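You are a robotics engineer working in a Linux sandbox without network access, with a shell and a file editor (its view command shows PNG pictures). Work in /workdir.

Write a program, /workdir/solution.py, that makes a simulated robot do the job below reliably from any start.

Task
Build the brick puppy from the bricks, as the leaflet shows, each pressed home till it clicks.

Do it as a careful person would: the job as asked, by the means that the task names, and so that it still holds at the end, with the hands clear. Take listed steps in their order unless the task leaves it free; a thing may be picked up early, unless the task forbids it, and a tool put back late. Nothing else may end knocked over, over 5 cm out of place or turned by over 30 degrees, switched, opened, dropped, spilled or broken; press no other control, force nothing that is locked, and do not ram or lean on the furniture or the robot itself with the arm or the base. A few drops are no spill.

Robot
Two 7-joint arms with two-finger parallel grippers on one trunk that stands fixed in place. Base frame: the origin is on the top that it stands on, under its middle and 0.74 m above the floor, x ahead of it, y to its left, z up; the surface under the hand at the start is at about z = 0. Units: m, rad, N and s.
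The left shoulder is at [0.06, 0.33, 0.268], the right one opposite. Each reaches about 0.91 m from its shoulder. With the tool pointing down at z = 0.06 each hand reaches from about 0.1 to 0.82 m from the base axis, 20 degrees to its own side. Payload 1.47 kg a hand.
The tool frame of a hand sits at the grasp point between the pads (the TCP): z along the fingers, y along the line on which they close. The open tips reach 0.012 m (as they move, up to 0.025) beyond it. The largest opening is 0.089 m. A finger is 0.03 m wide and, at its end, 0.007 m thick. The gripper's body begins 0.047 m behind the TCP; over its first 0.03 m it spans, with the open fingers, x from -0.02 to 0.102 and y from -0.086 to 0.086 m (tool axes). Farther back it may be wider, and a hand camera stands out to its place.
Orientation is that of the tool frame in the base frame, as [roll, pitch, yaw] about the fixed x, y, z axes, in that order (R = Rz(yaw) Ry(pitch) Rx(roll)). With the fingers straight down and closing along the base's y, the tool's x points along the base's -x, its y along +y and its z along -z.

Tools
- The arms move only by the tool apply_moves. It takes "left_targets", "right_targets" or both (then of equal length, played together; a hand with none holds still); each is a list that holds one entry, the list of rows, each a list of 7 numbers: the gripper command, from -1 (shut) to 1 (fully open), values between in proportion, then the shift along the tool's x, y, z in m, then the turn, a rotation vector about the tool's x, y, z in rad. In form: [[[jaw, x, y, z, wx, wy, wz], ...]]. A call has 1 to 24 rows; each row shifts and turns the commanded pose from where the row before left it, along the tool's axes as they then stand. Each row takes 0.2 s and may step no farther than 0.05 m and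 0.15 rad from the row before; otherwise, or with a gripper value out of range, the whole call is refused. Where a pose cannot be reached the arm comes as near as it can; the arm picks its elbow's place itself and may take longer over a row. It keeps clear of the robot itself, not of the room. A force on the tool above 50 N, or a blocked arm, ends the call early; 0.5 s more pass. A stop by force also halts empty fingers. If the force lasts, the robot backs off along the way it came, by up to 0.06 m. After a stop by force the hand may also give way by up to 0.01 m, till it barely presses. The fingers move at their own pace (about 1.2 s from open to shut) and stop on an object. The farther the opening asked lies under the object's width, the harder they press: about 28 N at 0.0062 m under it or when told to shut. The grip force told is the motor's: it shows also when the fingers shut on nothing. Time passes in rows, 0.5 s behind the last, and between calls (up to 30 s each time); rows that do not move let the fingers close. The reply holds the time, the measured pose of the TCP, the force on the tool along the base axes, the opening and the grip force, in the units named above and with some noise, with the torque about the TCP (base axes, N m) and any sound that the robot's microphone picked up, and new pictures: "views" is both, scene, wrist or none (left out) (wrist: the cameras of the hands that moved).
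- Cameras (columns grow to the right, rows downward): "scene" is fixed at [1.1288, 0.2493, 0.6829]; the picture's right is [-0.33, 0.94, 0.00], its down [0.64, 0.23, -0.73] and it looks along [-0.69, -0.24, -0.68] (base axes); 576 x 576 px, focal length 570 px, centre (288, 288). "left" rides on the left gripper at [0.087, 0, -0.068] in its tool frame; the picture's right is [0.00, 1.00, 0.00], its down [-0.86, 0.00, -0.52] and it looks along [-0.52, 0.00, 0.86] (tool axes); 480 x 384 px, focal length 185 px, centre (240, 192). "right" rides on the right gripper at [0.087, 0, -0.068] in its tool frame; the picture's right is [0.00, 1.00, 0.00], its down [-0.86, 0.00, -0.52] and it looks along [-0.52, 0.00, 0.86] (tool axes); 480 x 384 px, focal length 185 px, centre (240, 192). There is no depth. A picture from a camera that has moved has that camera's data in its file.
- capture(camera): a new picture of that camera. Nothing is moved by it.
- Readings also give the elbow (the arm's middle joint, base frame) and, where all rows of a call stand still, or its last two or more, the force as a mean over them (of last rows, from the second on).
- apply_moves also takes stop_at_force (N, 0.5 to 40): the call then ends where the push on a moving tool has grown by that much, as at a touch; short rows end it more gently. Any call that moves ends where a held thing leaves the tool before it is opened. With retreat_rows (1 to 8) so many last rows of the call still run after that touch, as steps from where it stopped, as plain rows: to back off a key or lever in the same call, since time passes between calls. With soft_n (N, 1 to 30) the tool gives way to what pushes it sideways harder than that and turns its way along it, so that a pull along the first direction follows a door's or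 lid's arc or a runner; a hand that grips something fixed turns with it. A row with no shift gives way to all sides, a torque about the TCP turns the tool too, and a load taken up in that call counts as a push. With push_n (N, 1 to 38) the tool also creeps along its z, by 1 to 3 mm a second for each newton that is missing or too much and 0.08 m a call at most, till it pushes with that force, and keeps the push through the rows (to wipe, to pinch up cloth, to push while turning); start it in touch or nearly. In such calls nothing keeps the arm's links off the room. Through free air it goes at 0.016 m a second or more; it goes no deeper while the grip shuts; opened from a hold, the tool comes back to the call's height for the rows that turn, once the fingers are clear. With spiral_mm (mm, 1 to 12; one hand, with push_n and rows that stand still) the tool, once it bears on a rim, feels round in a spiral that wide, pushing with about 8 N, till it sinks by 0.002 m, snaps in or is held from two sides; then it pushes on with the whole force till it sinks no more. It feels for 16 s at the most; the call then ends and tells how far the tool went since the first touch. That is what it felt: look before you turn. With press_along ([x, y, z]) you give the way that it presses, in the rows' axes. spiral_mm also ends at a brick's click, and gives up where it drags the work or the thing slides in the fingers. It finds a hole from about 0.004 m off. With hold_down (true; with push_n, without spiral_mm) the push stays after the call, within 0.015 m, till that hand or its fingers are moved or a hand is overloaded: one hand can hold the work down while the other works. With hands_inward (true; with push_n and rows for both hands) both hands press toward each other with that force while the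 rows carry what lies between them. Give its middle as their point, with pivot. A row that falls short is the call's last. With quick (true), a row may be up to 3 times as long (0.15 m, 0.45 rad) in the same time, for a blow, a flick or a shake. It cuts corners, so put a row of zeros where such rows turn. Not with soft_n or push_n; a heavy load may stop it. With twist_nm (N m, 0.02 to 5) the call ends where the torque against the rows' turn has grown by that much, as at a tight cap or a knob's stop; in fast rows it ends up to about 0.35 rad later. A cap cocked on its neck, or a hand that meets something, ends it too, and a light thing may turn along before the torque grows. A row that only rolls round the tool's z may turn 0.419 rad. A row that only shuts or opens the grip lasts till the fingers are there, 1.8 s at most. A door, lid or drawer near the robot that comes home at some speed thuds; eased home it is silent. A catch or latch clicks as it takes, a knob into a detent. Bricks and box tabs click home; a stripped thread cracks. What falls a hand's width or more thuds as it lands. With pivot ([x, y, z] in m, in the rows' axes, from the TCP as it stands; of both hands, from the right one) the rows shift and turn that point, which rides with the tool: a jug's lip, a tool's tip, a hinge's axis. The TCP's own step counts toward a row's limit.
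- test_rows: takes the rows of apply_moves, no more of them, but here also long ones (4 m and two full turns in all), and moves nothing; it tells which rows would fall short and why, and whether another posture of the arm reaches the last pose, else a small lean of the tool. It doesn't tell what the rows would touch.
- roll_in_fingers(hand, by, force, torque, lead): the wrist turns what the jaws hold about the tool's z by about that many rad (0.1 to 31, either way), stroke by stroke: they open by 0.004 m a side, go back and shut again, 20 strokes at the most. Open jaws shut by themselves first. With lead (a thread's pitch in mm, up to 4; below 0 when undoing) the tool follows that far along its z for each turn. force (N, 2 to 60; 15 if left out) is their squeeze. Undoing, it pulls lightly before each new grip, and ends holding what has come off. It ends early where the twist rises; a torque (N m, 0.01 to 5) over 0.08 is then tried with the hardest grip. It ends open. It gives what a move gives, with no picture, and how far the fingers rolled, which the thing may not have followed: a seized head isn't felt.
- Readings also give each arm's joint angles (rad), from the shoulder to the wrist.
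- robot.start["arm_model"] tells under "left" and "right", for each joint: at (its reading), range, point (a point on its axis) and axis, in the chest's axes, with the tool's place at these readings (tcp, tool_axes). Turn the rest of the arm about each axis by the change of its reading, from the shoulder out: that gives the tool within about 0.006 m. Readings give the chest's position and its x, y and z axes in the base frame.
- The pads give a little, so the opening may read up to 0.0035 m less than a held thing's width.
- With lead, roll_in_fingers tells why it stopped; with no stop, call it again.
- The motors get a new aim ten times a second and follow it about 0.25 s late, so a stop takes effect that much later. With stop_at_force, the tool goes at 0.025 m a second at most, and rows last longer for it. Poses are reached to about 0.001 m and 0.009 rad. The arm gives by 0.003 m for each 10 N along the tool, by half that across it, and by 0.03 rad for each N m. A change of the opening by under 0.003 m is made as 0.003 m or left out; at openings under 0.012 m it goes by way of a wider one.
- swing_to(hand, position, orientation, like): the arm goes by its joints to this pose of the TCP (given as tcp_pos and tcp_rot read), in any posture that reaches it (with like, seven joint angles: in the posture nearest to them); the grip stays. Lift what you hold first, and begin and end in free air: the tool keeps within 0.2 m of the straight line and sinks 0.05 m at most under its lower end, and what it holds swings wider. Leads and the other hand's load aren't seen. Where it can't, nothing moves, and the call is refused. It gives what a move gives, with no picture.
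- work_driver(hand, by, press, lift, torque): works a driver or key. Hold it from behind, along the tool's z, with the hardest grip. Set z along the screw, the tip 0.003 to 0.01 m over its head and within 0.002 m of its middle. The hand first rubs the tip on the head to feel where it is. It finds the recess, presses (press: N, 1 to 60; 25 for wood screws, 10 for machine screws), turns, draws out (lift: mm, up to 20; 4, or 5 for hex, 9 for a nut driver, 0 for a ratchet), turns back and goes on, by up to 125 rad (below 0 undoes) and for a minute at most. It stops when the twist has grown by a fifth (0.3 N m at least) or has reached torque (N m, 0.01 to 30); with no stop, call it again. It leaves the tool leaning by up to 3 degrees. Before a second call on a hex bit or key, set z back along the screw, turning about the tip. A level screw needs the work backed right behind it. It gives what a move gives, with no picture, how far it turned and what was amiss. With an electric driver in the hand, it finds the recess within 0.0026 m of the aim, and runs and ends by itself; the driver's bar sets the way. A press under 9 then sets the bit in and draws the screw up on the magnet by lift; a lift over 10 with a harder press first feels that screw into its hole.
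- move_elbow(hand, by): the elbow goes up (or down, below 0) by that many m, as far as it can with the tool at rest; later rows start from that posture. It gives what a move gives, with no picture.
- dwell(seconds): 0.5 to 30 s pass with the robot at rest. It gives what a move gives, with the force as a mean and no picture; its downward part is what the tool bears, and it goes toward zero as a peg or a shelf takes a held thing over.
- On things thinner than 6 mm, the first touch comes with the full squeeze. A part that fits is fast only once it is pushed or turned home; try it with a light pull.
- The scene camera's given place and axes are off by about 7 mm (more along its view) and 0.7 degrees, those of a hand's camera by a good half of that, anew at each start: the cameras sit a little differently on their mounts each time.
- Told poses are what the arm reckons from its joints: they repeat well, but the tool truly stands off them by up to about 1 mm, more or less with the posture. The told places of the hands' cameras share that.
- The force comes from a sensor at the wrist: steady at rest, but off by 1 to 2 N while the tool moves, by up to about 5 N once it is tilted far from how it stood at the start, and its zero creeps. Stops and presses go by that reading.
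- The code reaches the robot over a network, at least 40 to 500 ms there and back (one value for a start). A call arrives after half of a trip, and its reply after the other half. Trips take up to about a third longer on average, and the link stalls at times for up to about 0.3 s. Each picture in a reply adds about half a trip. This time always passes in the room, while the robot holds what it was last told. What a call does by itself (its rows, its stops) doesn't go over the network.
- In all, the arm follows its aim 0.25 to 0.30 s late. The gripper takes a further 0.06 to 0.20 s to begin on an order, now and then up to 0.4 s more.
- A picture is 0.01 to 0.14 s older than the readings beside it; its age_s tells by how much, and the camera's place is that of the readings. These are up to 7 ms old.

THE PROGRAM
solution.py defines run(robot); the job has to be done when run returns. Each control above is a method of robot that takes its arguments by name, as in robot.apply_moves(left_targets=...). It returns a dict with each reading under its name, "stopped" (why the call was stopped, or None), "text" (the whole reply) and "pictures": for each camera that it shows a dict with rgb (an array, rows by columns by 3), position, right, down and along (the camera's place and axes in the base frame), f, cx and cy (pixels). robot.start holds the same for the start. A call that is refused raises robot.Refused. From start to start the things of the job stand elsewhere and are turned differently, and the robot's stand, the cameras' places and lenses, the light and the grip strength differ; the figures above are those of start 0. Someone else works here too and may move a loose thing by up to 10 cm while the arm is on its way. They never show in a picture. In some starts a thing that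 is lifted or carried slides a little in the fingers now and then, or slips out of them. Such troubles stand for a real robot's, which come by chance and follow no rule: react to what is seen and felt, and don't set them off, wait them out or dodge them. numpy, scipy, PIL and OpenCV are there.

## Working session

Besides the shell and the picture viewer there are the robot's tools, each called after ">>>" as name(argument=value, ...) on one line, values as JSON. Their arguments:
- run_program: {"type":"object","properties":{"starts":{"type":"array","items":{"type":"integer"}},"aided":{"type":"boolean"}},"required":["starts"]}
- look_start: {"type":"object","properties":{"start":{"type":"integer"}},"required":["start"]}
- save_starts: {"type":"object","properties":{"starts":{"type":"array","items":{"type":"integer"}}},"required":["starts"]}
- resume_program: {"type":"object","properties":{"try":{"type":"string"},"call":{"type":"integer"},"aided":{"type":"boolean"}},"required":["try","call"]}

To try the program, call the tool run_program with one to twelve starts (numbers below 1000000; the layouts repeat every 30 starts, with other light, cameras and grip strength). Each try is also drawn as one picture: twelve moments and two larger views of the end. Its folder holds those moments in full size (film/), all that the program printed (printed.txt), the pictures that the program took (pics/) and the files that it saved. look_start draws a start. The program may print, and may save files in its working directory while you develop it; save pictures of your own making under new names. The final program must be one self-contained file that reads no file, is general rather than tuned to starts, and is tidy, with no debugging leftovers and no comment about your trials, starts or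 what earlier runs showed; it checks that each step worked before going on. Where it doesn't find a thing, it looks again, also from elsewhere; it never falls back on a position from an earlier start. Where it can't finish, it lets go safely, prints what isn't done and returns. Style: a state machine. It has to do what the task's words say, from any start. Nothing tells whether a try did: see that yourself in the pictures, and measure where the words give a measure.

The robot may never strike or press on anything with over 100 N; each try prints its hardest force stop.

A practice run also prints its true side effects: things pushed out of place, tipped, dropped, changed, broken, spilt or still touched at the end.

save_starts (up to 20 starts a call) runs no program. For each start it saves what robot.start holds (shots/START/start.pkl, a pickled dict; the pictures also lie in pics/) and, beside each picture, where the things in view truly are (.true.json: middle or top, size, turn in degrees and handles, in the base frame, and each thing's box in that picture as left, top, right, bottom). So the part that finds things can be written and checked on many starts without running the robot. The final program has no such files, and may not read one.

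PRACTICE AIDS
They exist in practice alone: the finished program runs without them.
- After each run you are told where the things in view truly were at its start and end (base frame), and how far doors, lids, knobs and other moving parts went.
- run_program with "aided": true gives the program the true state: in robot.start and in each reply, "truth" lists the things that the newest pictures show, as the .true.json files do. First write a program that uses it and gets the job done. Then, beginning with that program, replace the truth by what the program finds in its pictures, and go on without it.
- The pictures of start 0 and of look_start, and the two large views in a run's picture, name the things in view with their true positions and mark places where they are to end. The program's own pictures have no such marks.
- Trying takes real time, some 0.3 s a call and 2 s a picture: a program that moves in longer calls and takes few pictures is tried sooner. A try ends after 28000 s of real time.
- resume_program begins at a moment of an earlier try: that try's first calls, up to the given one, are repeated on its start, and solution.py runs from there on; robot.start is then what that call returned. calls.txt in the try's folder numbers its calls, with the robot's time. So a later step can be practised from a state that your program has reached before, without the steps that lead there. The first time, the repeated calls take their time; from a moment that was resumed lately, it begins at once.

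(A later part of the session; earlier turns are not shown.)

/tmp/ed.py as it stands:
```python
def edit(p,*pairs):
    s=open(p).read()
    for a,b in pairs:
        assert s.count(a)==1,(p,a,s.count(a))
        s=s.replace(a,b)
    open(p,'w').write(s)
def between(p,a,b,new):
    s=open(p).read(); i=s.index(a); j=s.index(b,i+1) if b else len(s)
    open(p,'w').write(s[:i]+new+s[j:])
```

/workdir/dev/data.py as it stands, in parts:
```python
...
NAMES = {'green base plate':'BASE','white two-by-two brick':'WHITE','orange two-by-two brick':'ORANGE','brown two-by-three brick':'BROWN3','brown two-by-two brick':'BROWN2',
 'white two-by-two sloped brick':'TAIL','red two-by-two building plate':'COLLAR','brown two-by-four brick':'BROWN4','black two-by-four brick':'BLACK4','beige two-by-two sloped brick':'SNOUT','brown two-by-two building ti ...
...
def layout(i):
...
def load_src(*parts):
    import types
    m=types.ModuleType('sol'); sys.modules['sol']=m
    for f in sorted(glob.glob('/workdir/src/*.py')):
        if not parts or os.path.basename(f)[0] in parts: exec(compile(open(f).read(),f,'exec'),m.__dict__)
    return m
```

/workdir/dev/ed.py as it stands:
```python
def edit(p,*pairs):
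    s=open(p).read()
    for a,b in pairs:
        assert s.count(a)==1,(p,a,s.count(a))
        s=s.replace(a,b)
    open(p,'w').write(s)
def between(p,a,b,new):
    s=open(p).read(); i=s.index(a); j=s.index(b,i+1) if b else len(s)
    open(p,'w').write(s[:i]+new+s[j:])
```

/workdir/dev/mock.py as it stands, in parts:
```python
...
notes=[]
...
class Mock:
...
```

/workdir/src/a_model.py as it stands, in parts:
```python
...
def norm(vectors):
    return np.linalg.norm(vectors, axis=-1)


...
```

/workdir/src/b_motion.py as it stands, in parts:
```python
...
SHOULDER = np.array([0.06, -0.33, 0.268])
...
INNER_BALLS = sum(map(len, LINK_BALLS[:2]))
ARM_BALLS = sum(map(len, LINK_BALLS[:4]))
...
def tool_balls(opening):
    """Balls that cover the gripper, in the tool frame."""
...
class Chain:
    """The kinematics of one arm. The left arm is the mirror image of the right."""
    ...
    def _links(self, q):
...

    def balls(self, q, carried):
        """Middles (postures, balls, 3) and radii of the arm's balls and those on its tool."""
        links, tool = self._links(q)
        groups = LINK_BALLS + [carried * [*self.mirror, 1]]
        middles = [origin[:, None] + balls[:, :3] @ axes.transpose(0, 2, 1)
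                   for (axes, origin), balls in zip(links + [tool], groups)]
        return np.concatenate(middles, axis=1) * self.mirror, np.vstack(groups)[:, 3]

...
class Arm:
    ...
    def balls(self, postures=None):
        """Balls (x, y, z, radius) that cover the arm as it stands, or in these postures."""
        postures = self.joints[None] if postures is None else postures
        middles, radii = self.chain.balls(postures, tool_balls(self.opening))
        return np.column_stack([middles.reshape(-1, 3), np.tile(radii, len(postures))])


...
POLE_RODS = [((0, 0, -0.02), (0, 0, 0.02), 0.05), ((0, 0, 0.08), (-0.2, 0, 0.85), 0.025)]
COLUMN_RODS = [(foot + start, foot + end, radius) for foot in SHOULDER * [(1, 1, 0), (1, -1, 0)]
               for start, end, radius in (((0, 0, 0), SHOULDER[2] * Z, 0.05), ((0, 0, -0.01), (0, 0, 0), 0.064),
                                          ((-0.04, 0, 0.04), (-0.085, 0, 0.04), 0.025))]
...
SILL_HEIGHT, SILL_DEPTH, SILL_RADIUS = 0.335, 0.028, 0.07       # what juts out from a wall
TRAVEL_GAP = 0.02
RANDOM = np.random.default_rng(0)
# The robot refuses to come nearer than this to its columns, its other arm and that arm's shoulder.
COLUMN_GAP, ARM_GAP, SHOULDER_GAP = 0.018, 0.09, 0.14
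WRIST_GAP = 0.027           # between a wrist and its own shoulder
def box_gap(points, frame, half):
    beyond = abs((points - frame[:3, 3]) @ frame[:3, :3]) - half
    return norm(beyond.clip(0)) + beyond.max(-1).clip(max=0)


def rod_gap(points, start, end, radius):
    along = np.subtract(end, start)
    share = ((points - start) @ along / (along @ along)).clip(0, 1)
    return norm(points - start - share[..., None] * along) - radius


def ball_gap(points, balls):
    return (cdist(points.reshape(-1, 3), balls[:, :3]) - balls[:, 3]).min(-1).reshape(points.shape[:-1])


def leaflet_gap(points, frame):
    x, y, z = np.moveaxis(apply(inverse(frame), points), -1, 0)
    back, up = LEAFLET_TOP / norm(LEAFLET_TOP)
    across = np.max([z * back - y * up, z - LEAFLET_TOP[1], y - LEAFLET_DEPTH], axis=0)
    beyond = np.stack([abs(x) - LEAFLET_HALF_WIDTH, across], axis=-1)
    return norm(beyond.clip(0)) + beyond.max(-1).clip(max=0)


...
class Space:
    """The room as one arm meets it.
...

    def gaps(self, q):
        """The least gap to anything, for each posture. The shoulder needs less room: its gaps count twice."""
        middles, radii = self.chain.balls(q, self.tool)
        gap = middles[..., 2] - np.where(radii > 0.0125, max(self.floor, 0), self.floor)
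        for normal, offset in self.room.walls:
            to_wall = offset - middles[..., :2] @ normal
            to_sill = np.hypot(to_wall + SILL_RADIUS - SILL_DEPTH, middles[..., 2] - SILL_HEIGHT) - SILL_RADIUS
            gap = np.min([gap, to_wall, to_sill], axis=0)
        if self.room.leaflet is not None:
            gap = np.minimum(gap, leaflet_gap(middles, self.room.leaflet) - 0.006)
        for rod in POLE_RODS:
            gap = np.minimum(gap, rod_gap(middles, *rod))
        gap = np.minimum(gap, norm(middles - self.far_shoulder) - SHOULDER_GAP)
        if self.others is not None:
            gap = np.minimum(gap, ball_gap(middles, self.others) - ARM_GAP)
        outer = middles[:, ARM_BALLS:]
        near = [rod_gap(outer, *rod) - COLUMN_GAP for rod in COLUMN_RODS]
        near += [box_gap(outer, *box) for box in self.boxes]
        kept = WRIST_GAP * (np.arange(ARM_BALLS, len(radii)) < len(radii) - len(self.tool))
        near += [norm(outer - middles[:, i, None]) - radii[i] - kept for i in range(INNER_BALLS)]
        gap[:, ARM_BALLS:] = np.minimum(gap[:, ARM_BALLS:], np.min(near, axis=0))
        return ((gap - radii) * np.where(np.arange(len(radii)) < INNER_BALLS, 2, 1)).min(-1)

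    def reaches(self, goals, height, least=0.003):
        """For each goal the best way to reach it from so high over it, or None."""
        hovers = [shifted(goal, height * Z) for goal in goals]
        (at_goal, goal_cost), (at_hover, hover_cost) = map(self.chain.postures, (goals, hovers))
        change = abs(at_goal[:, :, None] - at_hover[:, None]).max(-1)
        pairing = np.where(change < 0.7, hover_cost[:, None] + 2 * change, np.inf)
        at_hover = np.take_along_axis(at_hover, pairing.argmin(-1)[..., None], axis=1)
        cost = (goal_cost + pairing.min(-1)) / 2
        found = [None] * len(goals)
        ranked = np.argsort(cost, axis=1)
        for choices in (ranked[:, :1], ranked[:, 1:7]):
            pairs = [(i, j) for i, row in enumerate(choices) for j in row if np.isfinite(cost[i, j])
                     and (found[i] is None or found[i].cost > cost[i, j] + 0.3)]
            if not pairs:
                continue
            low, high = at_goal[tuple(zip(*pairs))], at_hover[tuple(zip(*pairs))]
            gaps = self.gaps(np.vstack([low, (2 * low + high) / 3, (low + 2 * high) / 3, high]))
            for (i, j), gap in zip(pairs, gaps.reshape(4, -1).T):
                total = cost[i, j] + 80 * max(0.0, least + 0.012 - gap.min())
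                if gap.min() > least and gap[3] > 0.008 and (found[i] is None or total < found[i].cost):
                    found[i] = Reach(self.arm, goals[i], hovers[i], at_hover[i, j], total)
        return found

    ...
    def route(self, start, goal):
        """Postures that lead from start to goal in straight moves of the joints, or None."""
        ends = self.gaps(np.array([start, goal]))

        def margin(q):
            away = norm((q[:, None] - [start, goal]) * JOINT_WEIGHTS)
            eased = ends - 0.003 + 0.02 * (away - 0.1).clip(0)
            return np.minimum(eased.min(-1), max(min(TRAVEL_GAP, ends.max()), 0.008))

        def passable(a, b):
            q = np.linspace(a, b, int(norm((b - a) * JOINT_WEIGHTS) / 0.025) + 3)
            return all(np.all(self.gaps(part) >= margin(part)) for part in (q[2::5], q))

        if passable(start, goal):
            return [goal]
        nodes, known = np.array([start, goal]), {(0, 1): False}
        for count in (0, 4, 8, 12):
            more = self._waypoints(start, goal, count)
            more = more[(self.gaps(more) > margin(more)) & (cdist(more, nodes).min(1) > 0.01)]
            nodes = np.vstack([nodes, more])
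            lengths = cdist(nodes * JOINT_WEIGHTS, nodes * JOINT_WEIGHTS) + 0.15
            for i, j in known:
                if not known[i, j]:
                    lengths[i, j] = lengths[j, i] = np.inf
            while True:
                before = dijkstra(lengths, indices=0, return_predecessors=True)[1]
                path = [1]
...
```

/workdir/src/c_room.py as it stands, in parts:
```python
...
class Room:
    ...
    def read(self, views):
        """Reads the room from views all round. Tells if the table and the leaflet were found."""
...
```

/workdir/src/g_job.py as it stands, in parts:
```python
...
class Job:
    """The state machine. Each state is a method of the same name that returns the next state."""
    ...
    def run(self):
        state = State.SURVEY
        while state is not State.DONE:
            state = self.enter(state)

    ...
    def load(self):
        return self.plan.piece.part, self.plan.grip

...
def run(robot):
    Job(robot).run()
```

```bash
cd /workdir/dev; export OMP_NUM_THREADS=1; cat data.py; cat > t_edge.py <<'E'
from data import *
S=load_src('a','b')
T=pickle.load(open('/workdir/dev/tables.pkl','rb'))
for i in range(30):
    f,h,L=T[i]; back=f[:2,1]@f[:2,3]+h[1]
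    d=sorted((round(float(back-f[:2,1]@np.array(t['centre'][:2])),3),t['name']) for t in layout(i) if t['name'] in NAMES)
    print(i,np.round(h,3),np.round(f[:2,1],2),round(back,3),len(d),d[:2])
E
timeout 200 python t_edge.py; grep -h "^table" ../runs/0[23]*/printed.txt
```

```text
"""Loading of saved starts and recorded runs."""
import pickle, glob, json, os, re, sys
import numpy as np, cv2
np.set_printoptions(precision=4, suppress=True, linewidth=170)
NAMES = {'green base plate':'BASE','white two-by-two brick':'WHITE','orange two-by-two brick':'ORANGE','brown two-by-three brick':'BROWN3','brown two-by-two brick':'BROWN2',
 'white two-by-two sloped brick':'TAIL','red two-by-two building plate':'COLLAR','brown two-by-four brick':'BROWN4','black two-by-four brick':'BLACK4','beige two-by-two sloped brick':'SNOUT','brown two-by-two building tile':'TILE'}
def shot(i): return pickle.load(open(f'/workdir/shots/{i}/start.pkl','rb'))
def layout(i):
    "true things of a layout"
    th={}
    for n in (i%30,i%30+30):
        for c in ['scene','left','right']:
            f=f'/workdir/shots/{n}/pics/000_{c}.true.json'
            if os.path.exists(f):
                for t in json.load(open(f))['things']:
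                    if all(np.linalg.norm(np.subtract(t['centre'],k[1]))>0.01 for k in th): th[(t['name'],tuple(t['centre']))]=t
    return list(th.values())
class Pic(dict):
    def __missing__(s,k):
        if k!='rgb': raise KeyError(k)
        return cv2.imread(s['file'])[...,::-1].copy()
def load_log(run):
    "list of (name, kwargs, reply) with the pictures put back"
    d=run if os.path.isdir(run) else glob.glob(f'/workdir/runs/{run}*')[0]
    log=pickle.load(open(d+'/log.pkl','rb'))
    files={c:sorted(glob.glob(f'{d}/pics/*_{c}.png'),key=lambda f:int(os.path.basename(f).split('_')[0])) for c in ('scene','left','right')}
    for name,kw,r in log:
        if isinstance(r,dict):
            for c,p in list(r['pictures'].items()):
                r['pictures'][c]=Pic(p,file=files[c].pop(0))
    return log
def load_src(*parts):
    import types
    m=types.ModuleType('sol'); sys.modules['sol']=m
    for f in sorted(glob.glob('/workdir/src/*.py')):
        if not parts or os.path.basename(f)[0] in parts: exec(compile(open(f).read(),f,'exec'),m.__dict__)
    return m
0 [0.707 0.442] [-0. -1.] 0.485 15 [(0.33, 'brown two-by-four brick'), (0.343, 'green base plate')]
1 [0.7  0.43] [-0. -1.] 0.47 15 [(0.29, 'brown two-by-two brick'), (0.296, 'white two-by-two sloped brick')]
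2 [0.71  0.441] [ 0.7  -0.71] 0.634 15 [(0.353, 'white two-by-two brick'), (0.362, 'brown two-by-two brick')]
3 [0.692 0.44 ] [1.   0.01] 0.783 15 [(0.253, 'red two-by-two building plate'), (0.345, 'black two-by-four brick')]
4 [0.686 0.426] [-0.01 -1.  ] 0.453 15 [(0.276, 'brown two-by-four brick'), (0.329, 'white two-by-two brick')]
5 [0.712 0.443] [1. 0.] 0.785 15 [(0.359, 'brown two-by-four brick'), (0.378, 'brown two-by-two building tile')]
6 [0.67  0.441] [0.7  0.72] 0.637 15 [(0.351, 'brown two-by-three brick'), (0.388, 'brown two-by-three brick')]
7 [0.695 0.435] [ 0. -1.] 0.475 15 [(0.307, 'white two-by-two brick'), (0.344, 'white two-by-two brick')]
8 [0.69  0.435] [1. 0.] 0.79 15 [(0.271, 'white two-by-two brick'), (0.34, 'white two-by-two sloped brick')]
9 [0.681 0.445] [0.71 0.71] 0.636 15 [(0.3, 'white two-by-two brick'), (0.342, 'beige two-by-two sloped brick')]
10 [0.716 0.445] [0.69 0.72] 0.623 13 [(0.327, 'white two-by-two sloped brick'), (0.328, 'brown two-by-two brick')]
11 [0.678 0.435] [ 0. -1.] 0.47 14 [(0.363, 'green base plate'), (0.401, 'brown two-by-four brick')]
12 [0.715 0.446] [ 1.   -0.02] 0.823 12 [(0.374, 'brown two-by-four brick'), (0.385, 'brown two-by-two brick')]
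13 [0.71 0.44] [-0. -1.] 0.48 15 [(0.327, 'red two-by-two building plate'), (0.338, 'brown two-by-three brick')]
14 [0.671 0.437] [0.72 0.7 ] 0.639 14 [(0.372, 'brown two-by-two brick'), (0.373, 'brown two-by-two building tile')]
15 [0.691 0.44 ] [0.71 0.71] 0.537 14 [(0.337, 'red two-by-two building plate'), (0.422, 'black two-by-four brick')]
16 [0.71  0.445] [1. 0.] 0.785 13 [(0.278, 'brown two-by-two brick'), (0.352, 'brown two-by-three brick')]
17 [0.618 0.431] [0.71 0.7 ] 0.58 14 [(0.351, 'black two-by-four brick'), (0.362, 'brown two-by-two brick')]
18 [0.633 0.441] [ 0.7  -0.71] 0.637 14 [(0.396, 'brown two-by-three brick'), (0.418, 'brown two-by-two brick')]
19 [0.689 0.437] [ 0.71 -0.71] 0.633 15 [(0.293, 'brown two-by-four brick'), (0.368, 'brown two-by-two brick')]
20 [0.702 0.434] [1.   0.01] 0.784 15 [(0.292, 'orange two-by-two brick'), (0.31, 'brown two-by-three brick')]
21 [0.704 0.442] [ 0.71 -0.71] 0.587 14 [(0.333, 'brown two-by-two building tile'), (0.373, 'white two-by-two brick')]
22 [0.695 0.455] [1. 0.] 0.78 15 [(0.285, 'beige two-by-two sloped brick'), (0.381, 'white two-by-two brick')]
23 [0.719 0.434] [0.71 0.7 ] 0.638 15 [(0.326, 'white two-by-two brick'), (0.348, 'white two-by-two sloped brick')]
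24 [0.717 0.442] [ 0.7  -0.71] 0.632 14 [(0.335, 'red two-by-two building plate'), (0.37, 'beige two-by-two sloped brick')]
25 [0.692 0.436] [ 1.   -0.01] 0.778 15 [(0.306, 'brown two-by-two building tile'), (0.359, 'beige two-by-two sloped brick')]
26 [0.673 0.435] [-0. -1.] 0.48 15 [(0.348, 'brown two-by-four brick'), (0.422, 'beige two-by-two sloped brick')]
27 [0.626 0.439] [ 0.7  -0.71] 0.62 15 [(0.248, 'beige two-by-two sloped brick'), (0.317, 'brown two-by-two brick')]
28 [0.678 0.428] [-0. -1.] 0.46 15 [(0.277, 'orange two-by-two brick'), (0.297, 'white two-by-two brick')]
29 [0.558 0.445] [ 0.69 -0.72] 0.565 15 [(0.271, 'red two-by-two building plate'), (0.374, 'brown two-by-three brick')]
table [ 0.4412 -0.0321] 3.124 [0.6908 0.4276]
table [0.3492 0.0747] 0.79 [0.698  0.4362]
table [ 0.45   -0.0425] 0.0 [0.685 0.43 ]
table [ 0.3409 -0.0701] 2.352 [0.708  0.4505]
table [ 0.3445 -0.0534] 1.58 [0.696 0.438]
table [0.3492 0.0746] 0.79 [0.6975 0.4364]
table [ 0.4434 -0.0374] 3.124 [0.6894 0.4305]
table [ 0.4491 -0.0431] 0.013 [0.686  0.4308]
```

```bash
cd /workdir/dev; export OMP_NUM_THREADS=1; cat > t_dev2.py <<'E'
from data import *
S=load_src('a','b')
rows=[]
for d in sorted(glob.glob('/workdir/runs/03[01]*')+glob.glob('/workdir/runs/029*')+glob.glob('/workdir/runs/02[3-6]*')):
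    if not os.path.exists(d+'/log.pkl'): continue
    log=[l for l in pickle.load(open(d+'/log.pkl','rb')) if l[0]!='note']; st=log[0][2]
    for c,(name,kw,r) in enumerate(log):
        if name=='swing_to':
            h=kw['hand']; ch=S.Chain(h,st['arm_model'][h]['range']); like=np.array(kw['like'])
            links,tool=ch._links(like[None]); w=(links[4][1][0]-S.SHOULDER); rad=w[:2]@[np.cos(like[0]),np.sin(like[0])]
            if isinstance(r,dict):
                if r['stopped']: continue
                mid,_=ch.balls(np.array([like,r[h+'_joint angles']]),S.tool_balls(0.046)); e=S.norm(mid[0]-mid[1]).max()
            else: e=-1
            rows.append((rad,e,d[-13:],c,h,like,r if e<0 else ''))
print(len(rows))
for r in sorted(rows,key=lambda r:r[0])[:60]: print('%.3f %.3f'%r[:2],r[2],r[3],r[4][0],r[5].round(2),str(r[6])[:90])
print('refused')
for r in rows:
    if r[1]<0: print('%.3f %.3f'%r[:2],r[2],r[3],r[4][0],r[5].round(2),str(r[6])[:120])
E
timeout 500 python t_dev2.py | head -150
```

```text
6980
-0.629 0.011 /025_start116 374 r [-2.8  -1.59  0.2   0.54  2.91  2.08  0.22] 
-0.409 0.012 /025_start116 376 r [-2.17 -1.14  0.49  0.91  1.91  1.95  0.6 ] 
-0.406 0.012 /025_start116 373 r [-2.18 -1.13  0.4   0.9   1.99  1.95  0.63] 
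-0.170 0.529 /025_start116 392 l [ 0.95 -1.34  0.16  1.86  0.    2.71  1.53] 
-0.153 0.537 /025_start116 456 l [-2.81 -1.37 -0.56  1.99 -0.79  2.31 -1.96] 
-0.125 0.019 ns/031_start4 79 r [-2.88 -1.2   0.06  1.8   0.    2.48  0.24] 
-0.121 0.011 /025_start116 455 l [-2.75 -1.01 -0.85  1.75 -0.8   2.04 -2.16] 
-0.110 0.392 029_start2127 197 r [ 2.88 -1.35 -0.11  2.06  0.    2.35  0.68] 
-0.109 0.006 /025_start116 449 l [-2.79 -0.65 -1.45  1.94 -0.67  1.34 -2.47] 
-0.102 0.002 /025_start116 361 r [-1.66 -0.64  1.48  2.    0.67  1.28  2.72] 
-0.094 -1.000 /025_start116 453 l [-2.78 -0.75 -1.29  1.89 -0.69  1.54 -2.37] it found no way there; nothing moved
-0.092 -1.000 /025_start116 452 l [-2.74 -0.91 -0.97  1.79 -0.71  1.91 -2.2 ] it found no way there; nothing moved
-0.087 0.011 ns/029_start4 76 r [-1.48 -0.82 -0.3   1.33 -0.02  2.64 -1.08] 
-0.082 -1.000 ns/031_start4 200 r [-0.66 -0.31 -0.04  0.42  0.01  2.96  2.63] it found no way there; nothing moved
-0.082 -1.000 ns/031_start4 204 r [-0.66 -0.31 -0.04  0.42  0.01  2.96  2.63] it found no way there; nothing moved
-0.079 0.015 /025_start116 377 r [-1.58 -0.68  0.66  1.26  1.04  1.81  1.01] 
-0.075 0.018 /025_start116 401 r [-1.68 -0.38  1.49  1.81  0.39  1.38 -2.64] 
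-0.073 0.035 ns/031_start4 71 r [-2.41 -1.36 -0.02  2.2  -0.02  2.3  -1.76] 
-0.069 0.002 ns/031_start4 241 r [-2.69 -1.14 -0.1   1.88  0.2   2.4   2.6 ] 
-0.069 0.429 /025_start116 381 l [ 2.88 -1.19  0.24  1.98  0.    2.43  1.05] 
-0.067 0.014 /025_start116 372 r [-1.56 -0.68  0.6   1.26  1.07  1.81  1.03] 
-0.060 0.016 ns/031_start4 80 r [-1.84 -1.07  0.04  1.8   0.    2.37 -0.28] 
-0.057 0.002 ns/029_start4 69 r [-1.01 -1.17 -0.05  1.97  0.    2.22  2.34] 
-0.056 0.020 /025_start116 448 l [-2.94 -0.92 -0.64  1.72 -0.6   2.14 -2.14] 
-0.046 0.032 ns/031_start4 70 r [-1.98 -1.19  0.21  2.05 -0.05  2.25 -1.7 ] 
-0.044 0.029 ns/031_start4 69 r [-1.65 -1.07  0.44  1.91 -0.04  2.18 -1.74] 
-0.032 0.005 /026_start146 6 l [-1.69  0.44  2.01  1.79 -0.39  1.55 -1.2 ] 
-0.025 0.003 ns/029_start4 70 r [-1.74 -1.21 -0.03  2.14 -0.01  2.14  1.5 ] 
-0.024 0.003 /026_start146 8 l [-1.67  0.45  2.    1.79 -0.41  1.56  0.38] 
-0.023 0.009 ns/031_start4 203 r [-0.55 -0.28 -0.01  0.52  0.    2.83  2.66] 
-0.019 0.001 /026_start146 10 l [-1.66  0.46  2.    1.79 -0.42  1.56  1.96] 
-0.018 0.027 ns/031_start4 250 r [-2.26 -1.19 -0.19  2.15 -0.21  2.17 -2.26] 
-0.017 0.001 /025_start116 391 l [ 1.06 -0.89  0.56  1.78  0.13  2.61  1.32] 
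-0.016 0.009 /025_start116 406 l [ 1.16 -0.19  1.33  1.17  0.8   2.61  2.36] 
-0.014 0.015 ns/029_start4 75 r [-1.93 -1.03 -0.22  1.92 -0.08  2.26 -0.21] 
-0.014 0.018 /025_start116 382 l [1.39 0.6  2.02 1.98 0.04 2.06 2.21] 
-0.003 0.006 ns/029_start4 77 r [-0.67 -0.82 -0.15  1.57 -0.01  2.39 -1.25] 
-0.003 0.027 ns/031_start4 251 r [-1.6  -1.16 -0.04  2.16 -0.13  2.13 -1.99] 
0.002 0.017 ns/031_start4 252 r [-0.84 -1.15  0.1   2.16 -0.07  2.11 -1.63] 
0.002 0.001 ns/031_start4 240 r [-1.73 -1.03  0.02  1.95  0.16  2.22  2.66] 
0.003 0.018 ns/029_start4 71 r [-2.47 -1.24 -0.01  2.32 -0.01  2.07  0.66] 
0.003 0.001 ns/031_start4 253 r [-0.09 -1.14  0.24  2.17  0.    2.08 -1.28] 
0.005 0.011 ns/029_start4 169 r [ 2.37 -0.4  -0.22  0.84  0.    2.61 -0.32] 
0.006 0.003 /025_start123 263 r [-0.61 -0.32  1.44  2.28  0.39  0.94  2.75] 
0.007 0.004 ns/031_start4 81 r [-0.88 -0.93  0.02  1.8   0.    2.25 -0.88] 
0.010 0.004 /025_start116 384 l [1.28 0.47 1.84 1.98 0.06 2.   2.02] 
0.017 0.002 /025_start116 394 l [ 1.26  1.08  2.74  2.02 -0.06  1.99 -1.29] 
0.020 0.012 s/031_start10 212 l [-0.96 -1.38 -0.54  2.66 -0.55  1.79 -2.79] 
0.021 0.012 s/031_start20 196 l [-0.96 -1.38 -0.55  2.66 -0.55  1.79 -2.78] 
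0.024 0.018 ns/031_start4 78 r [-2.63 -1.2  -0.12  2.33 -0.14  1.97  0.47] 
0.026 0.001 /025_start116 363 r [-1.33 -0.44  1.15  1.81  0.42  1.48  2.07] 
0.030 0.006 s/031_start20 194 l [-1.03 -1.48 -0.69  2.86 -0.7   1.7  -2.78] 
0.031 0.004 s/031_start26 148 r [-0.49 -1.06  0.19  2.13  0.19  2.06  0.09] 
0.033 0.013 /025_start116 395 l [ 1.22  1.05  2.54  1.98 -0.06  1.92 -1.15] 
0.036 0.002 ns/031_start4 202 r [-0.45 -0.24  0.02  0.61 -0.    2.7   2.68] 
0.037 0.008 /025_start116 360 r [-1.29 -0.43  1.13  1.81  0.41  1.48  2.08] 
0.037 0.002 /025_start123 152 l [-0.03 -0.27  1.39  2.49  0.4   0.74  2.77] 
0.037 0.004 029_start2127 198 r [ 0.73 -0.96 -0.06  1.96 -0.01  2.19 -0.49] 
0.038 0.043 s/031_start10 201 r [ 2.9  -1.67 -1.03  3.1  -1.03  1.7   1.3 ] 
0.038 0.044 s/031_start20 181 r [ 2.9  -1.67 -1.03  3.1  -1.03  1.7   1.29] 
refused
0.096 -1.000 /024_start105 396 r [ 1.67 -1.04  0.71  3.06  0.69  1.11  1.73] it found no way there; nothing moved
0.096 -1.000 /024_start105 401 r [ 1.67 -1.04  0.71  3.06  0.69  1.11  1.73] it found no way there; nothing moved
0.096 -1.000 /024_start105 402 r [ 1.67 -1.04  0.71  3.06  0.69  1.11  1.73] it found no way there; nothing moved
0.096 -1.000 /024_start105 403 r [ 1.67 -1.04  0.71  3.06  0.69  1.11  1.73] it found no way there; nothing moved
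0.096 -1.000 /024_start109 308 l [ 1.44 -1.05  0.71  3.06  0.69  1.11  2.52] it found no way there; nothing moved
0.096 -1.000 /024_start109 310 l [ 1.44 -1.05  0.71  3.06  0.69  1.11  2.52] it found no way there; nothing moved
0.096 -1.000 /024_start109 311 l [ 1.44 -1.05  0.71  3.06  0.69  1.11  2.52] it found no way there; nothing moved
0.096 -1.000 /024_start109 312 l [ 1.44 -1.05  0.71  3.06  0.69  1.11  2.52] it found no way there; nothing moved
0.096 -1.000 /024_start109 339 l [ 1.44 -1.05  0.71  3.06  0.69  1.11 -0.62] it found no way there; nothing moved
0.096 -1.000 /024_start109 341 l [ 1.44 -1.05  0.71  3.06  0.69  1.11 -0.62] it found no way there; nothing moved
0.096 -1.000 /024_start109 342 l [ 1.44 -1.05  0.71  3.06  0.69  1.11 -0.62] it found no way there; nothing moved
0.096 -1.000 /024_start109 343 l [ 1.44 -1.05  0.71  3.06  0.69  1.11 -0.62] it found no way there; nothing moved
0.096 -1.000 /024_start109 353 l [ 1.45 -1.05  0.71  3.06  0.69  1.11  0.97] it found no way there; nothing moved
0.096 -1.000 /024_start109 359 l [ 1.45 -1.05  0.71  3.06  0.69  1.11  0.97] it found no way there; nothing moved
0.096 -1.000 /024_start109 360 l [ 1.45 -1.05  0.71  3.06  0.69  1.11  0.97] it found no way there; nothing moved
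0.096 -1.000 /024_start109 361 l [ 1.45 -1.05  0.71  3.06  0.69  1.11  0.97] it found no way there; nothing moved
0.095 -1.000 /024_start109 380 l [ 1.45 -1.05  0.71  3.06  0.69  1.11 -2.17] it found no way there; nothing moved
0.095 -1.000 /024_start109 385 l [ 1.45 -1.05  0.71  3.06  0.69  1.11 -2.17] it found no way there; nothing moved
0.095 -1.000 /024_start109 386 l [ 1.45 -1.05  0.71  3.06  0.69  1.11 -2.17] it found no way there; nothing moved
0.095 -1.000 /024_start109 388 l [ 1.45 -1.05  0.71  3.06  0.69  1.11 -2.17] it found no way there; nothing moved
0.098 -1.000 /024_start111 323 l [ 1.35 -1.03  0.72  3.05  0.69  1.09  0.58] it found no way there; nothing moved
0.098 -1.000 /024_start111 328 l [ 1.35 -1.03  0.72  3.05  0.69  1.09  0.58] it found no way there; nothing moved
0.098 -1.000 /024_start111 329 l [ 1.35 -1.03  0.72  3.05  0.69  1.09  0.58] it found no way there; nothing moved
0.098 -1.000 /024_start111 330 l [ 1.35 -1.03  0.72  3.05  0.69  1.09  0.58] it found no way there; nothing moved
0.097 -1.000 /024_start111 343 l [ 1.34 -1.03  0.72  3.06  0.69  1.1   2.31] it found no way there; nothing moved
0.097 -1.000 /024_start111 345 l [ 1.34 -1.03  0.72  3.06  0.69  1.1   2.31] it found no way there; nothing moved
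0.097 -1.000 /024_start111 346 l [ 1.34 -1.03  0.72  3.06  0.69  1.1   2.31] it found no way there; nothing moved
0.097 -1.000 /024_start111 347 l [ 1.34 -1.03  0.72  3.06  0.69  1.1   2.31] it found no way there; nothing moved
0.043 -1.000 /024_start111 359 l [ 0.81 -1.57  1.04  3.07  1.04  1.61 -1.98] it found no way there; nothing moved
0.073 -1.000 /024_start111 361 l [ 1.12 -1.29  0.71  3.05  0.71  1.35 -2.16] it found no way there; nothing moved
0.043 -1.000 /024_start111 362 l [ 0.81 -1.57  1.04  3.07  1.04  1.61 -1.98] it found no way there; nothing moved
0.068 -1.000 /024_start111 364 l [ 1.08 -1.34  0.75  3.06  0.75  1.39 -2.11] it found no way there; nothing moved
0.097 -1.000 /024_start111 365 l [ 1.34 -1.03  0.72  3.06  0.69  1.1  -2.4 ] it found no way there; nothing moved
0.097 -1.000 /024_start111 367 l [ 1.34 -1.03  0.72  3.06  0.69  1.1  -2.4 ] it found no way there; nothing moved
0.097 -1.000 /024_start111 368 l [ 1.34 -1.03  0.72  3.06  0.69  1.1  -2.4 ] it found no way there; nothing moved
0.097 -1.000 /024_start111 369 l [ 1.34 -1.03  0.72  3.06  0.69  1.1  -2.4 ] it found no way there; nothing moved
0.066 -1.000 /024_start111 386 l [ 1.42 -1.31  0.82  3.01  0.69  1.41  0.09] it found no way there; nothing moved
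0.066 -1.000 /024_start111 389 l [ 1.42 -1.31  0.82  3.01  0.69  1.41  0.09] it found no way there; nothing moved
0.042 -1.000 /024_start111 390 l [ 1.16 -1.59  1.04  3.07  1.04  1.63  0.41] it found no way there; nothing moved
0.057 -1.000 /024_start111 392 l [ 1.34 -1.4   0.89  3.03  0.8   1.48  0.2 ] it found no way there; nothing moved
0.097 -1.000 /024_start111 393 l [ 1.35 -1.03  0.72  3.06  0.69  1.1  -0.82] it found no way there; nothing moved
0.089 -1.000 /024_start111 395 l [ 1.38 -1.12  0.74  3.04  0.68  1.2  -0.51] it found no way there; nothing moved
0.097 -1.000 /024_start111 396 l [ 1.35 -1.03  0.72  3.06  0.69  1.1  -0.82] it found no way there; nothing moved
0.090 -1.000 /024_start111 397 l [ 1.39 -1.11  0.73  3.04  0.67  1.19 -0.5 ] it found no way there; nothing moved
0.097 -1.000 /024_start113 462 r [ 1.21 -1.04  0.72  3.06  0.69  1.1   2.85] it found no way there; nothing moved
0.097 -1.000 /024_start113 467 r [ 1.21 -1.04  0.72  3.06  0.69  1.1   2.85] it found no way there; nothing moved
0.097 -1.000 /024_start113 468 r [ 1.21 -1.04  0.72  3.06  0.69  1.1   2.85] it found no way there; nothing moved
0.097 -1.000 /024_start113 469 r [ 1.21 -1.04  0.72  3.06  0.69  1.1   2.85] it found no way there; nothing moved
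0.043 -1.000 /024_start113 471 r [ 0.75 -1.57  1.04  3.06  1.04  1.61 -1.36] it found no way there; nothing moved
0.045 -1.000 /024_start113 476 r [ 0.79 -1.49  0.95  3.02  0.95  1.58 -0.71] it found no way there; nothing moved
0.043 -1.000 /024_start113 477 r [ 0.75 -1.57  1.04  3.06  1.04  1.61 -1.36] it found no way there; nothing moved
0.050 -1.000 /024_start113 478 r [ 0.83 -1.44  0.91  3.01  0.91  1.54 -0.47] it found no way there; nothing moved
0.199 -1.000 /025_start116 207 l [ 0.66 -0.2   0.61  2.77  0.73 -0.49 -0.31] it found no way there; nothing moved
0.249 -1.000 /025_start116 383 l [1.08 0.17 1.01 1.95 0.02 1.77 1.48] it found no way there; nothing moved
0.191 -1.000 /025_start116 387 l [1.13 0.25 1.22 1.96 0.03 1.82 1.62] it found no way there; nothing moved
0.133 -1.000 /025_start116 393 l [ 1.09  0.96  1.96  1.86 -0.05  1.71 -0.73] it found no way there; nothing moved
0.133 -1.000 /025_start116 398 l [ 1.09  0.96  1.96  1.86 -0.05  1.71 -0.73] it found no way there; nothing moved
-0.092 -1.000 /025_start116 452 l [-2.74 -0.91 -0.97  1.79 -0.71  1.91 -2.2 ] it found no way there; nothing moved
-0.094 -1.000 /025_start116 453 l [-2.78 -0.75 -1.29  1.89 -0.69  1.54 -2.37] it found no way there; nothing moved
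0.250 -1.000 /025_start117 712 r [ 0.88  0.2  -0.21  2.74 -1.08 -0.76  0.28] it found no way there; nothing moved
0.251 -1.000 /025_start117 760 r [ 0.86  0.2  -0.19  2.74 -1.09 -0.76  0.28] it found no way there; nothing moved
0.249 -1.000 /025_start117 808 r [ 0.9   0.2  -0.23  2.74 -1.08 -0.77  0.28] it found no way there; nothing moved
0.247 -1.000 /025_start117 856 r [ 0.92  0.2  -0.25  2.74 -1.08 -0.77  0.28] it found no way there; nothing moved
0.249 -1.000 /025_start117 903 r [ 0.89  0.2  -0.22  2.74 -1.08 -0.76  0.28] it found no way there; nothing moved
0.247 -1.000 /025_start117 950 r [ 0.92  0.2  -0.25  2.74 -1.08 -0.77  0.28] it found no way there; nothing moved
0.246 -1.000 /025_start117 997 r [ 0.93  0.21 -0.26  2.74 -1.08 -0.78  0.28] it found no way there; nothing moved
0.556 -1.000 /025_start120 373 l [0.41 0.68 0.   1.45 0.58 1.3  0.96] it found no way there; nothing moved
0.284 -1.000 ns/029_start1 59 l [ 1.73 -0.35  0.05  1.84 -0.01  1.65 -1.83] it found no way there; nothing moved
0.327 -1.000 ns/029_start1 62 l [ 1.73 -0.24  0.06  1.85 -0.01  1.52 -1.9 ] it found no way there; nothing moved
0.285 -1.000 ns/029_start4 54 l [ 1.72 -0.35  0.05  1.84 -0.    1.65 -1.84] it found no way there; nothing moved
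0.328 -1.000 ns/029_start4 57 l [ 1.72 -0.23  0.06  1.85 -0.01  1.53 -1.9 ] it found no way there; nothing moved
0.196 -1.000 ns/029_start4 226 r [ 2.05  0.07 -0.02  0.52  0.04  2.55  0.64] it found no way there; nothing moved
0.196 -1.000 ns/029_start4 231 r [ 2.05  0.07 -0.02  0.52  0.04  2.55  0.64] it found no way there; nothing moved
0.427 -1.000 030_start3007 364 l [ 1.82  0.1   0.    1.88  0.    1.16 -2.11] it found no way there; nothing moved
0.427 -1.000 030_start3007 366 l [ 1.82  0.1   0.    1.88  0.    1.16 -2.11] it found no way there; nothing moved
0.427 -1.000 030_start3007 367 l [ 1.82  0.1   0.    1.88  0.    1.16 -2.11] it found no way there; nothing moved
0.427 -1.000 030_start3007 368 l [ 1.74  0.1   0.08  1.83 -0.01  1.22 -2.1 ] it found no way there; nothing moved
0.425 -1.000 030_start3007 500 l [-0.58  0.44  0.62  1.78  0.02  1.02 -1.47] it found no way there; nothing moved
0.497 -1.000 030_start3017 348 l [1.01 0.61 0.14 1.78 0.33 0.36 2.39] it found no way there; nothing moved
0.497 -1.000 030_start3017 353 l [1.01 0.61 0.14 1.78 0.33 0.36 2.39] it found no way there; nothing moved
0.285 -1.000 ns/031_start4 52 l [ 1.73 -0.35  0.04  1.84 -0.    1.65 -1.84] it found no way there; nothing moved
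0.328 -1.000 ns/031_start4 55 l [ 1.73 -0.23  0.06  1.85 -0.    1.53 -1.9 ] it found no way there; nothing moved
0.064 -1.000 ns/031_start4 164 l [ 2.19 -1.44 -0.06  3.09 -0.06  1.49 -2.32] it found no way there; nothing moved
0.064 -1.000 ns/031_start4 170 l [ 2.19 -1.44 -0.06  3.09 -0.06  1.49 -2.32] it found no way there; nothing moved
0.064 -1.000 ns/031_start4 171 l [ 2.19 -1.44 -0.06  3.09 -0.06  1.49 -2.32] it found no way there; nothing moved
0.064 -1.000 ns/031_start4 172 l [ 2.19 -1.44 -0.06  3.09 -0.06  1.49 -2.32] it found no way there; nothing moved
-0.082 -1.000 ns/031_start4 200 r [-0.66 -0.31 -0.04  0.42  0.01  2.96  2.63] it found no way there; nothing moved
-0.082 -1.000 ns/031_start4 204 r [-0.66 -0.31 -0.04  0.42  0.01  2.96  2.63] it found no way there; nothing moved
```

```bash
cd /workdir; export OMP_NUM_THREADS=1; rm -rf /tmp/src_bak7; cp -r src /tmp/src_bak7; grep -n "\.gaps(" src/*.py; cat > /tmp/e1.py <<'E'
import sys; sys.path.insert(0,'/workdir/dev')
from ed import *
p='/workdir/src/b_motion.py'
s=open(p).read()
a=s.index("    def gaps(self, q):"); b=s.index("    def reaches(self, goals")
s=s[:a]+'''    def _to_walls(self, middles):
        gaps = [np.full(middles.shape[:2], np.inf)]
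        for normal, offset in self.room.walls:
            to_wall = offset - middles[..., :2] @ normal
            to_sill = np.hypot(to_wall + SILL_RADIUS - SILL_DEPTH, middles[..., 2] - SILL_HEIGHT) - SILL_RADIUS
            gaps += [to_wall, to_sill]
        return np.min(gaps, axis=0)

    def _to_things(self, middles, radii):
        gaps = [middles[..., 2] - np.where(radii > 0.0125, max(self.floor, 0), self.floor)]
        gaps += [rod_gap(middles, *rod) for rod in POLE_RODS]
        if self.room.leaflet is not None:
            gaps.append(leaflet_gap(middles, self.room.leaflet) - 0.006)
        gap, outer = np.min(gaps, axis=0), middles[:, ARM_BALLS:]
        gap[:, ARM_BALLS:] = np.min([gap[:, ARM_BALLS:]] + [box_gap(outer, *box) for box in self.boxes], axis=0)
        return gap

    def _to_robot(self, middles, radii):
        gap, outer = norm(middles - self.far_shoulder) - SHOULDER_GAP, middles[:, ARM_BALLS:]
        if self.others is not None:
            gap = np.minimum(gap, ball_gap(middles, self.others) - ARM_GAP)
        kept = WRIST_GAP * (np.arange(ARM_BALLS, len(radii)) < len(radii) - len(self.tool))
        near = [rod_gap(outer, *rod) - COLUMN_GAP for rod in COLUMN_RODS]
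        near += [norm(outer - middles[:, i, None]) - radii[i] - kept for i in range(INNER_BALLS)]
        gap[:, ARM_BALLS:] = np.min([gap[:, ARM_BALLS:]] + near, axis=0)
        return gap

    def gaps(self, q):
        """For each posture the least gaps, kind by kind. The shoulder needs less room: its gaps count twice.

        The last kind keeps the wrist from folding back over the shoulder, where swings go astray.
        """
        middles, radii = self.chain.balls(q, self.tool)
        walls, things, robot = (np.array([self._to_walls(middles), self._to_things(middles, radii),
                                          self._to_robot(middles, radii)])
                                - radii) * np.where(np.arange(len(radii)) < INNER_BALLS, 2, 1)
        return np.column_stack([walls[:, :ARM_BALLS].min(1), walls[:, ARM_BALLS:].min(1) - HAND_WALL_GAP,
                                things.min(1), robot.min(1), self.chain.wrist_ahead(q) + TRAVEL_GAP])

'''+s[b:]
open(p,'w').write(s)
edit(p,
("TRAVEL_GAP = 0.02\n","TRAVEL_GAP = 0.02\nHAND_WALL_GAP = 0.04        # more than the elbow's: far from the robot, a wall's place is less sure\n"),
("    def balls(self, q, carried):",'''    def wrist_ahead(self, q):
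        """How far the wrist stands from the first joint's axis, on the side that this joint faces."""
        links = self._links(q)[0]
        return np.sum((links[-1][1] - SHOULDER) * links[0][0][..., 0], axis=-1)

    def balls(self, q, carried):'''),
("(low + 2 * high) / 3, high]))\n","(low + 2 * high) / 3, high])).min(1)\n"),
('''            eased = ends - 0.003 + 0.02 * (away - 0.1).clip(0)
            return np.minimum(eased.min(-1), max(min(TRAVEL_GAP, ends.max()), 0.008))
''','''            eased = ends - 0.003 + 0.02 * (away[..., None] - 0.1).clip(0)
            return np.minimum(eased.min(1), ends.max(0).clip(0.008, TRAVEL_GAP))
'''),
("more = more[(self.gaps(more) > margin(more)) & ","more = more[np.all(self.gaps(more) > margin(more), axis=1) & "),
)
E
python /tmp/e1.py; cd dev; (timeout 560 python mock.py $(seq 0 14) > /tmp/m1.txt 2>&1 & timeout 560 python mock.py $(seq 15 29) > /tmp/m2.txt 2>&1; wait); cat /tmp/m1.txt /tmp/m2.txt | grep -v "^The puppy is built" | cut -c1-170
```

```text
src/b_motion.py:372:            gaps = self.gaps(np.vstack([low, (2 * low + high) / 3, (low + 2 * high) / 3, high]))
src/b_motion.py:403:        ends = self.gaps(np.array([start, goal]))
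src/b_motion.py:412:            return all(np.all(self.gaps(part) >= margin(part)) for part in (q[2::5], q))
src/b_motion.py:419:            more = more[(self.gaps(more) > margin(more)) & (cdist(more, nodes).min(1) > 0.01)]
presses 11111111111111
0 built 14 calls 377 swings 94 pics 91 cal ['left', 'right'] approaches 15 ['11 black 2x4 brick-0.60'] 11 s
presses 22222222222222
1 built 14 calls 401 swings 90 pics 101 cal ['left', 'right'] approaches 17 ['4 brown 2x3 brick 1.00', '5 white 2x2 brick 0.25', '11 black 2x4 brick 0.25'] 14 s
presses 33333333333333
2 built 14 calls 350 swings 67 pics 91 cal ['right', 'left'] approaches 15 ['4 brown 2x3 brick-0.60'] 8 s
presses 44444444444444
3 built 14 calls 379 swings 84 pics 96 cal ['left', 'right'] approaches 16 ['7 brown 2x2 brick-0.60', '10 brown 2x4 brick-0.45'] 13 s
presses 55555555555555
4 built 14 calls 361 swings 80 pics 91 cal ['right', 'left'] approaches 15 ['5 white 2x2 brick-0.45'] 9 s
presses 66666666666666
5 built 14 calls 384 swings 89 pics 96 cal ['left', 'right'] approaches 16 ['4 brown 2x3 brick-0.60', '5 white 2x2 brick-0.60'] 10 s
presses 77777777777777
6 built 14 calls 375 swings 94 pics 91 cal ['left', 'right'] approaches 15 ['5 white 2x2 brick-0.45'] 11 s
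presses 88888888888888
7 built 14 calls 413 swings 100 pics 101 cal ['left', 'right'] approaches 17 ['4 brown 2x3 brick-0.45', '7 brown 2x2 brick 0.85', '11 black 2x4 brick 0.50'] 15 s
presses 99999999999999
8 built 14 calls 361 swings 80 pics 91 cal ['left', 'right'] approaches 15 ['5 white 2x2 brick-0.60'] 10 s
presses 99999999999999
9 built 14 calls 350 swings 72 pics 87 cal ['right'] approaches 15 ['11 black 2x4 brick 0.00'] 10 s
presses 99999999999999
10 built 14 calls 396 swings 100 pics 96 cal ['left', 'right'] approaches 16 ['5 white 2x2 brick-0.60', '10 brown 2x4 brick-0.45'] 19 s
presses 99999999999999
11 built 14 calls 356 swings 78 pics 87 cal ['left'] approaches 15 ['11 black 2x4 brick 0.50'] 9 s
presses 99999999999999
12 built 14 calls 424 swings 100 pics 106 cal ['left', 'right'] approaches 18 ['2 orange 2x2 brick-0.45', '11 black 2x4 brick-0.60', '12 beige slope-0.60', '13 brown tile
presses 99999999999999
13 built 14 calls 444 swings 117 pics 106 cal ['right', 'left'] approaches 18 ['5 white 2x2 brick 0.85', '9 red 2x2 plate 0.25', '11 black 2x4 brick 0.50', '13 brown tile
presses 99999999999999
14 built 14 calls 366 swings 84 pics 91 cal ['right', 'left'] approaches 15 ['9 red 2x2 plate-0.60'] 11 s
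presses 11111111111111
15 built 14 calls 457 swings 119 pics 111 cal ['right', 'left'] approaches 19 ['1 white 2x2 brick-0.25', '5 white 2x2 brick-0.45', '10 brown 2x4 brick 0.25', '12 beige sl
presses 22222222222222
16 built 14 calls 374 swings 77 pics 92 cal ['right'] approaches 16 ['5 white 2x2 brick-0.45', '7 brown 2x2 brick-0.45'] 10 s
presses 33333333333333
17 built 14 calls 355 swings 78 pics 87 cal ['right'] approaches 15 ['9 red 2x2 plate-0.60'] 9 s
presses 44444444444444
18 built 14 calls 349 swings 67 pics 91 cal ['right', 'left'] approaches 15 ['9 red 2x2 plate-0.45'] 8 s
#213 [7] there was no way to the brown 2x2 brick
#234 [7] the brown 2x2 brick did not get to its place
presses 55555555555555
19 built 14 calls 408 swings 106 pics 101 cal ['right', 'left'] approaches 17 ['4 brown 2x3 brick-0.60'] 18 s
presses 66666666666666
20 built 14 calls 495 swings 141 pics 116 cal ['left', 'right'] approaches 20 ['0 white 2x2 brick-0.45', '1 white 2x2 brick-0.45', '5 white 2x2 brick-0.45', '7 brown 2x2 
drag [ 0.0318  0.0318 -0.    ]
presses 77777777777777
21 built 14 calls 388 swings 94 pics 95 cal ['right', 'left'] approaches 15 ['9 red 2x2 plate 0.00'] 11 s
presses 88888888888888
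22 built 14 calls 373 swings 92 pics 91 cal ['left', 'right'] approaches 15 ['11 black 2x4 brick-0.45'] 10 s
presses 99999999999999
23 built 14 calls 383 swings 101 pics 91 cal ['left', 'right'] approaches 15 ['13 brown tile-0.25'] 10 s
presses 99999999999999
24 built 14 calls 361 swings 80 pics 86 cal ['right', 'left'] approaches 14 [] 7 s
presses 99999999999999
25 built 14 calls 420 swings 108 pics 101 cal ['right', 'left'] approaches 17 ['2 orange 2x2 brick-0.45', '9 red 2x2 plate-0.60', '11 black 2x4 brick-0.25'] 16 s
presses 99999999999999
26 built 14 calls 454 swings 112 pics 111 cal ['right', 'left'] approaches 19 ['4 brown 2x3 brick-0.25', '8 white slope-0.60', '9 red 2x2 plate 0.25', '10 brown 2x4 brick
drag [ 0.045 -0.    -0.   ]
presses 99999999999999
27 built 14 calls 442 swings 137 pics 100 cal ['right', 'left'] approaches 16 ['4 brown 2x3 brick-0.45', '8 white slope-0.45'] 18 s
presses 99999999999999
28 built 14 calls 381 swings 84 pics 96 cal ['left', 'right'] approaches 16 ['2 orange 2x2 brick-0.60', '4 brown 2x3 brick-0.60'] 13 s
presses 99999999999999
29 built 14 calls 409 swings 105 pics 97 cal ['left'] approaches 17 ['7 brown 2x2 brick-0.45', '10 brown 2x4 brick 0.25', '12 beige slope-0.60'] 43 s
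```

```bash
cd /workdir/dev; export OMP_NUM_THREADS=1; cat > t_route.py <<'E'
import mock,sys,time
from mock import *
old=S.Space.route; stats=[]
def route(self,start,goal):
    t=time.time(); r=old(self,start,goal); t=time.time()-t
    stats.append(t)
    if r is None or t>1.5 or len(r)>4:
        print('  route',self.arm.hand,'none' if r is None else len(r),'%.1f s'%t,start.round(2),goal.round(2),self.others is not None,'\n     ',self.gaps(np.array([start,goal])).round(3).tolist())
    return r
S.Space.route=route
for i in map(int,sys.argv[1:]):
    notes.clear(); m=Mock(i); m.layout=i%30; stats.clear()
    job=S.Job(m); job.run(); print(i,len(job.world.built),m.swings,'%.1f'%sum(stats))
E
(timeout 500 python t_route.py 19 27 10 > /tmp/m1.txt 2>&1 & timeout 500 python t_route.py 29 20 13 > /tmp/m2.txt 2>&1; wait); cat /tmp/m1.txt /tmp/m2.txt | grep -v "^The puppy is built\|^presses" | cut -c1-200
```

```text
  route right none 0.7 s [ 0.8  -0.14 -0.    1.62  0.    1.67  1.57] [1.75 0.22 0.   2.16 0.   0.77 2.31] False 
      [[0.146, 0.24, 0.219, 0.223, 0.364], [0.158, 0.322, 0.009, 0.018, 0.429]]
#213 [7] there was no way to the brown 2x2 brick
  route right none 0.4 s [ 0.   -0.5  -0.    1.87  0.    1.77  1.57] [ 1.75  0.22  0.    2.16  0.    0.77 -0.84] False 
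      [[0.039, 0.049, 0.163, 0.204, 0.244], [0.158, 0.322, 0.009, 0.018, 0.429]]
#224 [7] there was no way to the brown 2x2 brick
  route right none 0.3 s [ 0.07 -0.6  -0.    2.78  0.    0.96  0.85] [-0.13 -0.39 -0.    2.83  0.    0.7  -1.48] True 
      [[0.019, 0.049, 0.014, 0.09, 0.223], [0.062, 0.039, 0.012, 0.081, 0.238]]
19 14 107 4.1
drag [ 0.045 -0.    -0.   ]
27 14 137 3.9
10 14 100 3.4
29 14 111 3.6
20 14 143 1.6
13 14 117 2.0
```

```bash
cd /workdir; export OMP_NUM_THREADS=1; cat > /tmp/e2.py <<'E'
import sys; sys.path.insert(0,'/workdir/dev')
from ed import *
p='/workdir/src/b_motion.py'
edit(p,
('''        """Postures that lead from start to goal in straight moves of the joints, or None."""
        ends = self.gaps(np.array([start, goal]))
''','''        """Postures that lead from start to goal in straight moves of the joints, or None.

        Near a tight end the gaps may be smaller, but under the least gap only in the kind that is tight there.
        """
        ends = self.gaps(np.array([start, goal]))
        ends = np.minimum(ends, ends.min(1, keepdims=True).clip(LEAST_GAP))
'''),
("ends.max(0).clip(0.008, TRAVEL_GAP))","ends.max(0).clip(LEAST_GAP, TRAVEL_GAP))"),
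("TRAVEL_GAP = 0.02\n","TRAVEL_GAP, LEAST_GAP = 0.02, 0.008\n"),
("gap[3] > 0.008","gap[3] > LEAST_GAP"),
)
E
python /tmp/e2.py; cd dev; (timeout 560 python t_route.py $(seq 0 14) > /tmp/m1.txt 2>&1 & timeout 560 python t_route.py $(seq 15 29) > /tmp/m2.txt 2>&1; wait); cat /tmp/m1.txt /tmp/m2.txt | grep -v "^The puppy is built\|^presses" | cut -c1-170
```

```text
0 14 94 1.1
1 14 90 1.3
2 14 67 1.0
3 14 84 1.3
4 14 80 1.2
5 14 89 1.1
6 14 90 3.2
7 14 100 1.3
8 14 79 1.0
9 14 72 0.9
10 14 100 3.8
11 14 74 1.3
12 14 100 1.4
13 14 117 2.0
14 14 84 1.4
15 14 120 2.4
16 14 76 1.0
17 14 78 1.1
18 14 67 0.8
  route right none 0.2 s [ 1.75  0.26 -0.    2.17  0.    0.71  2.31] [1.01 0.86 0.   1.08 0.   1.2  1.6 ] True 
      [[0.158, 0.322, 0.007, -0.035, 0.429], [0.249, 0.348, 0.02, 0.088, 0.624]]
  route right none 0.2 s [ 1.75  0.26 -0.    2.17  0.    0.71  2.31] [1.01 0.86 0.   1.08 0.   1.2  1.6 ] True 
      [[0.158, 0.322, 0.007, -0.035, 0.429], [0.249, 0.348, 0.02, 0.088, 0.624]]
#224 [7] the brown 2x2 brick did not get to its place
  route right 5 0.3 s [ 1.75  0.13  0.    2.1  -0.    0.92  2.31] [1.12 0.46 0.   1.87 0.   0.8  2.69] True 
      [[0.153, 0.327, 0.017, -0.04, 0.429], [0.233, 0.369, 0.017, 0.032, 0.499]]
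19 14 106 3.4
20 14 142 1.8
drag [ 0.0318  0.0318 -0.    ]
21 14 93 1.1
22 14 91 1.0
23 14 99 1.9
24 14 80 1.1
25 14 109 1.3
26 14 112 1.5
drag [ 0.045 -0.    -0.   ]
27 14 140 3.9
28 14 83 0.9
29 14 112 3.1
```

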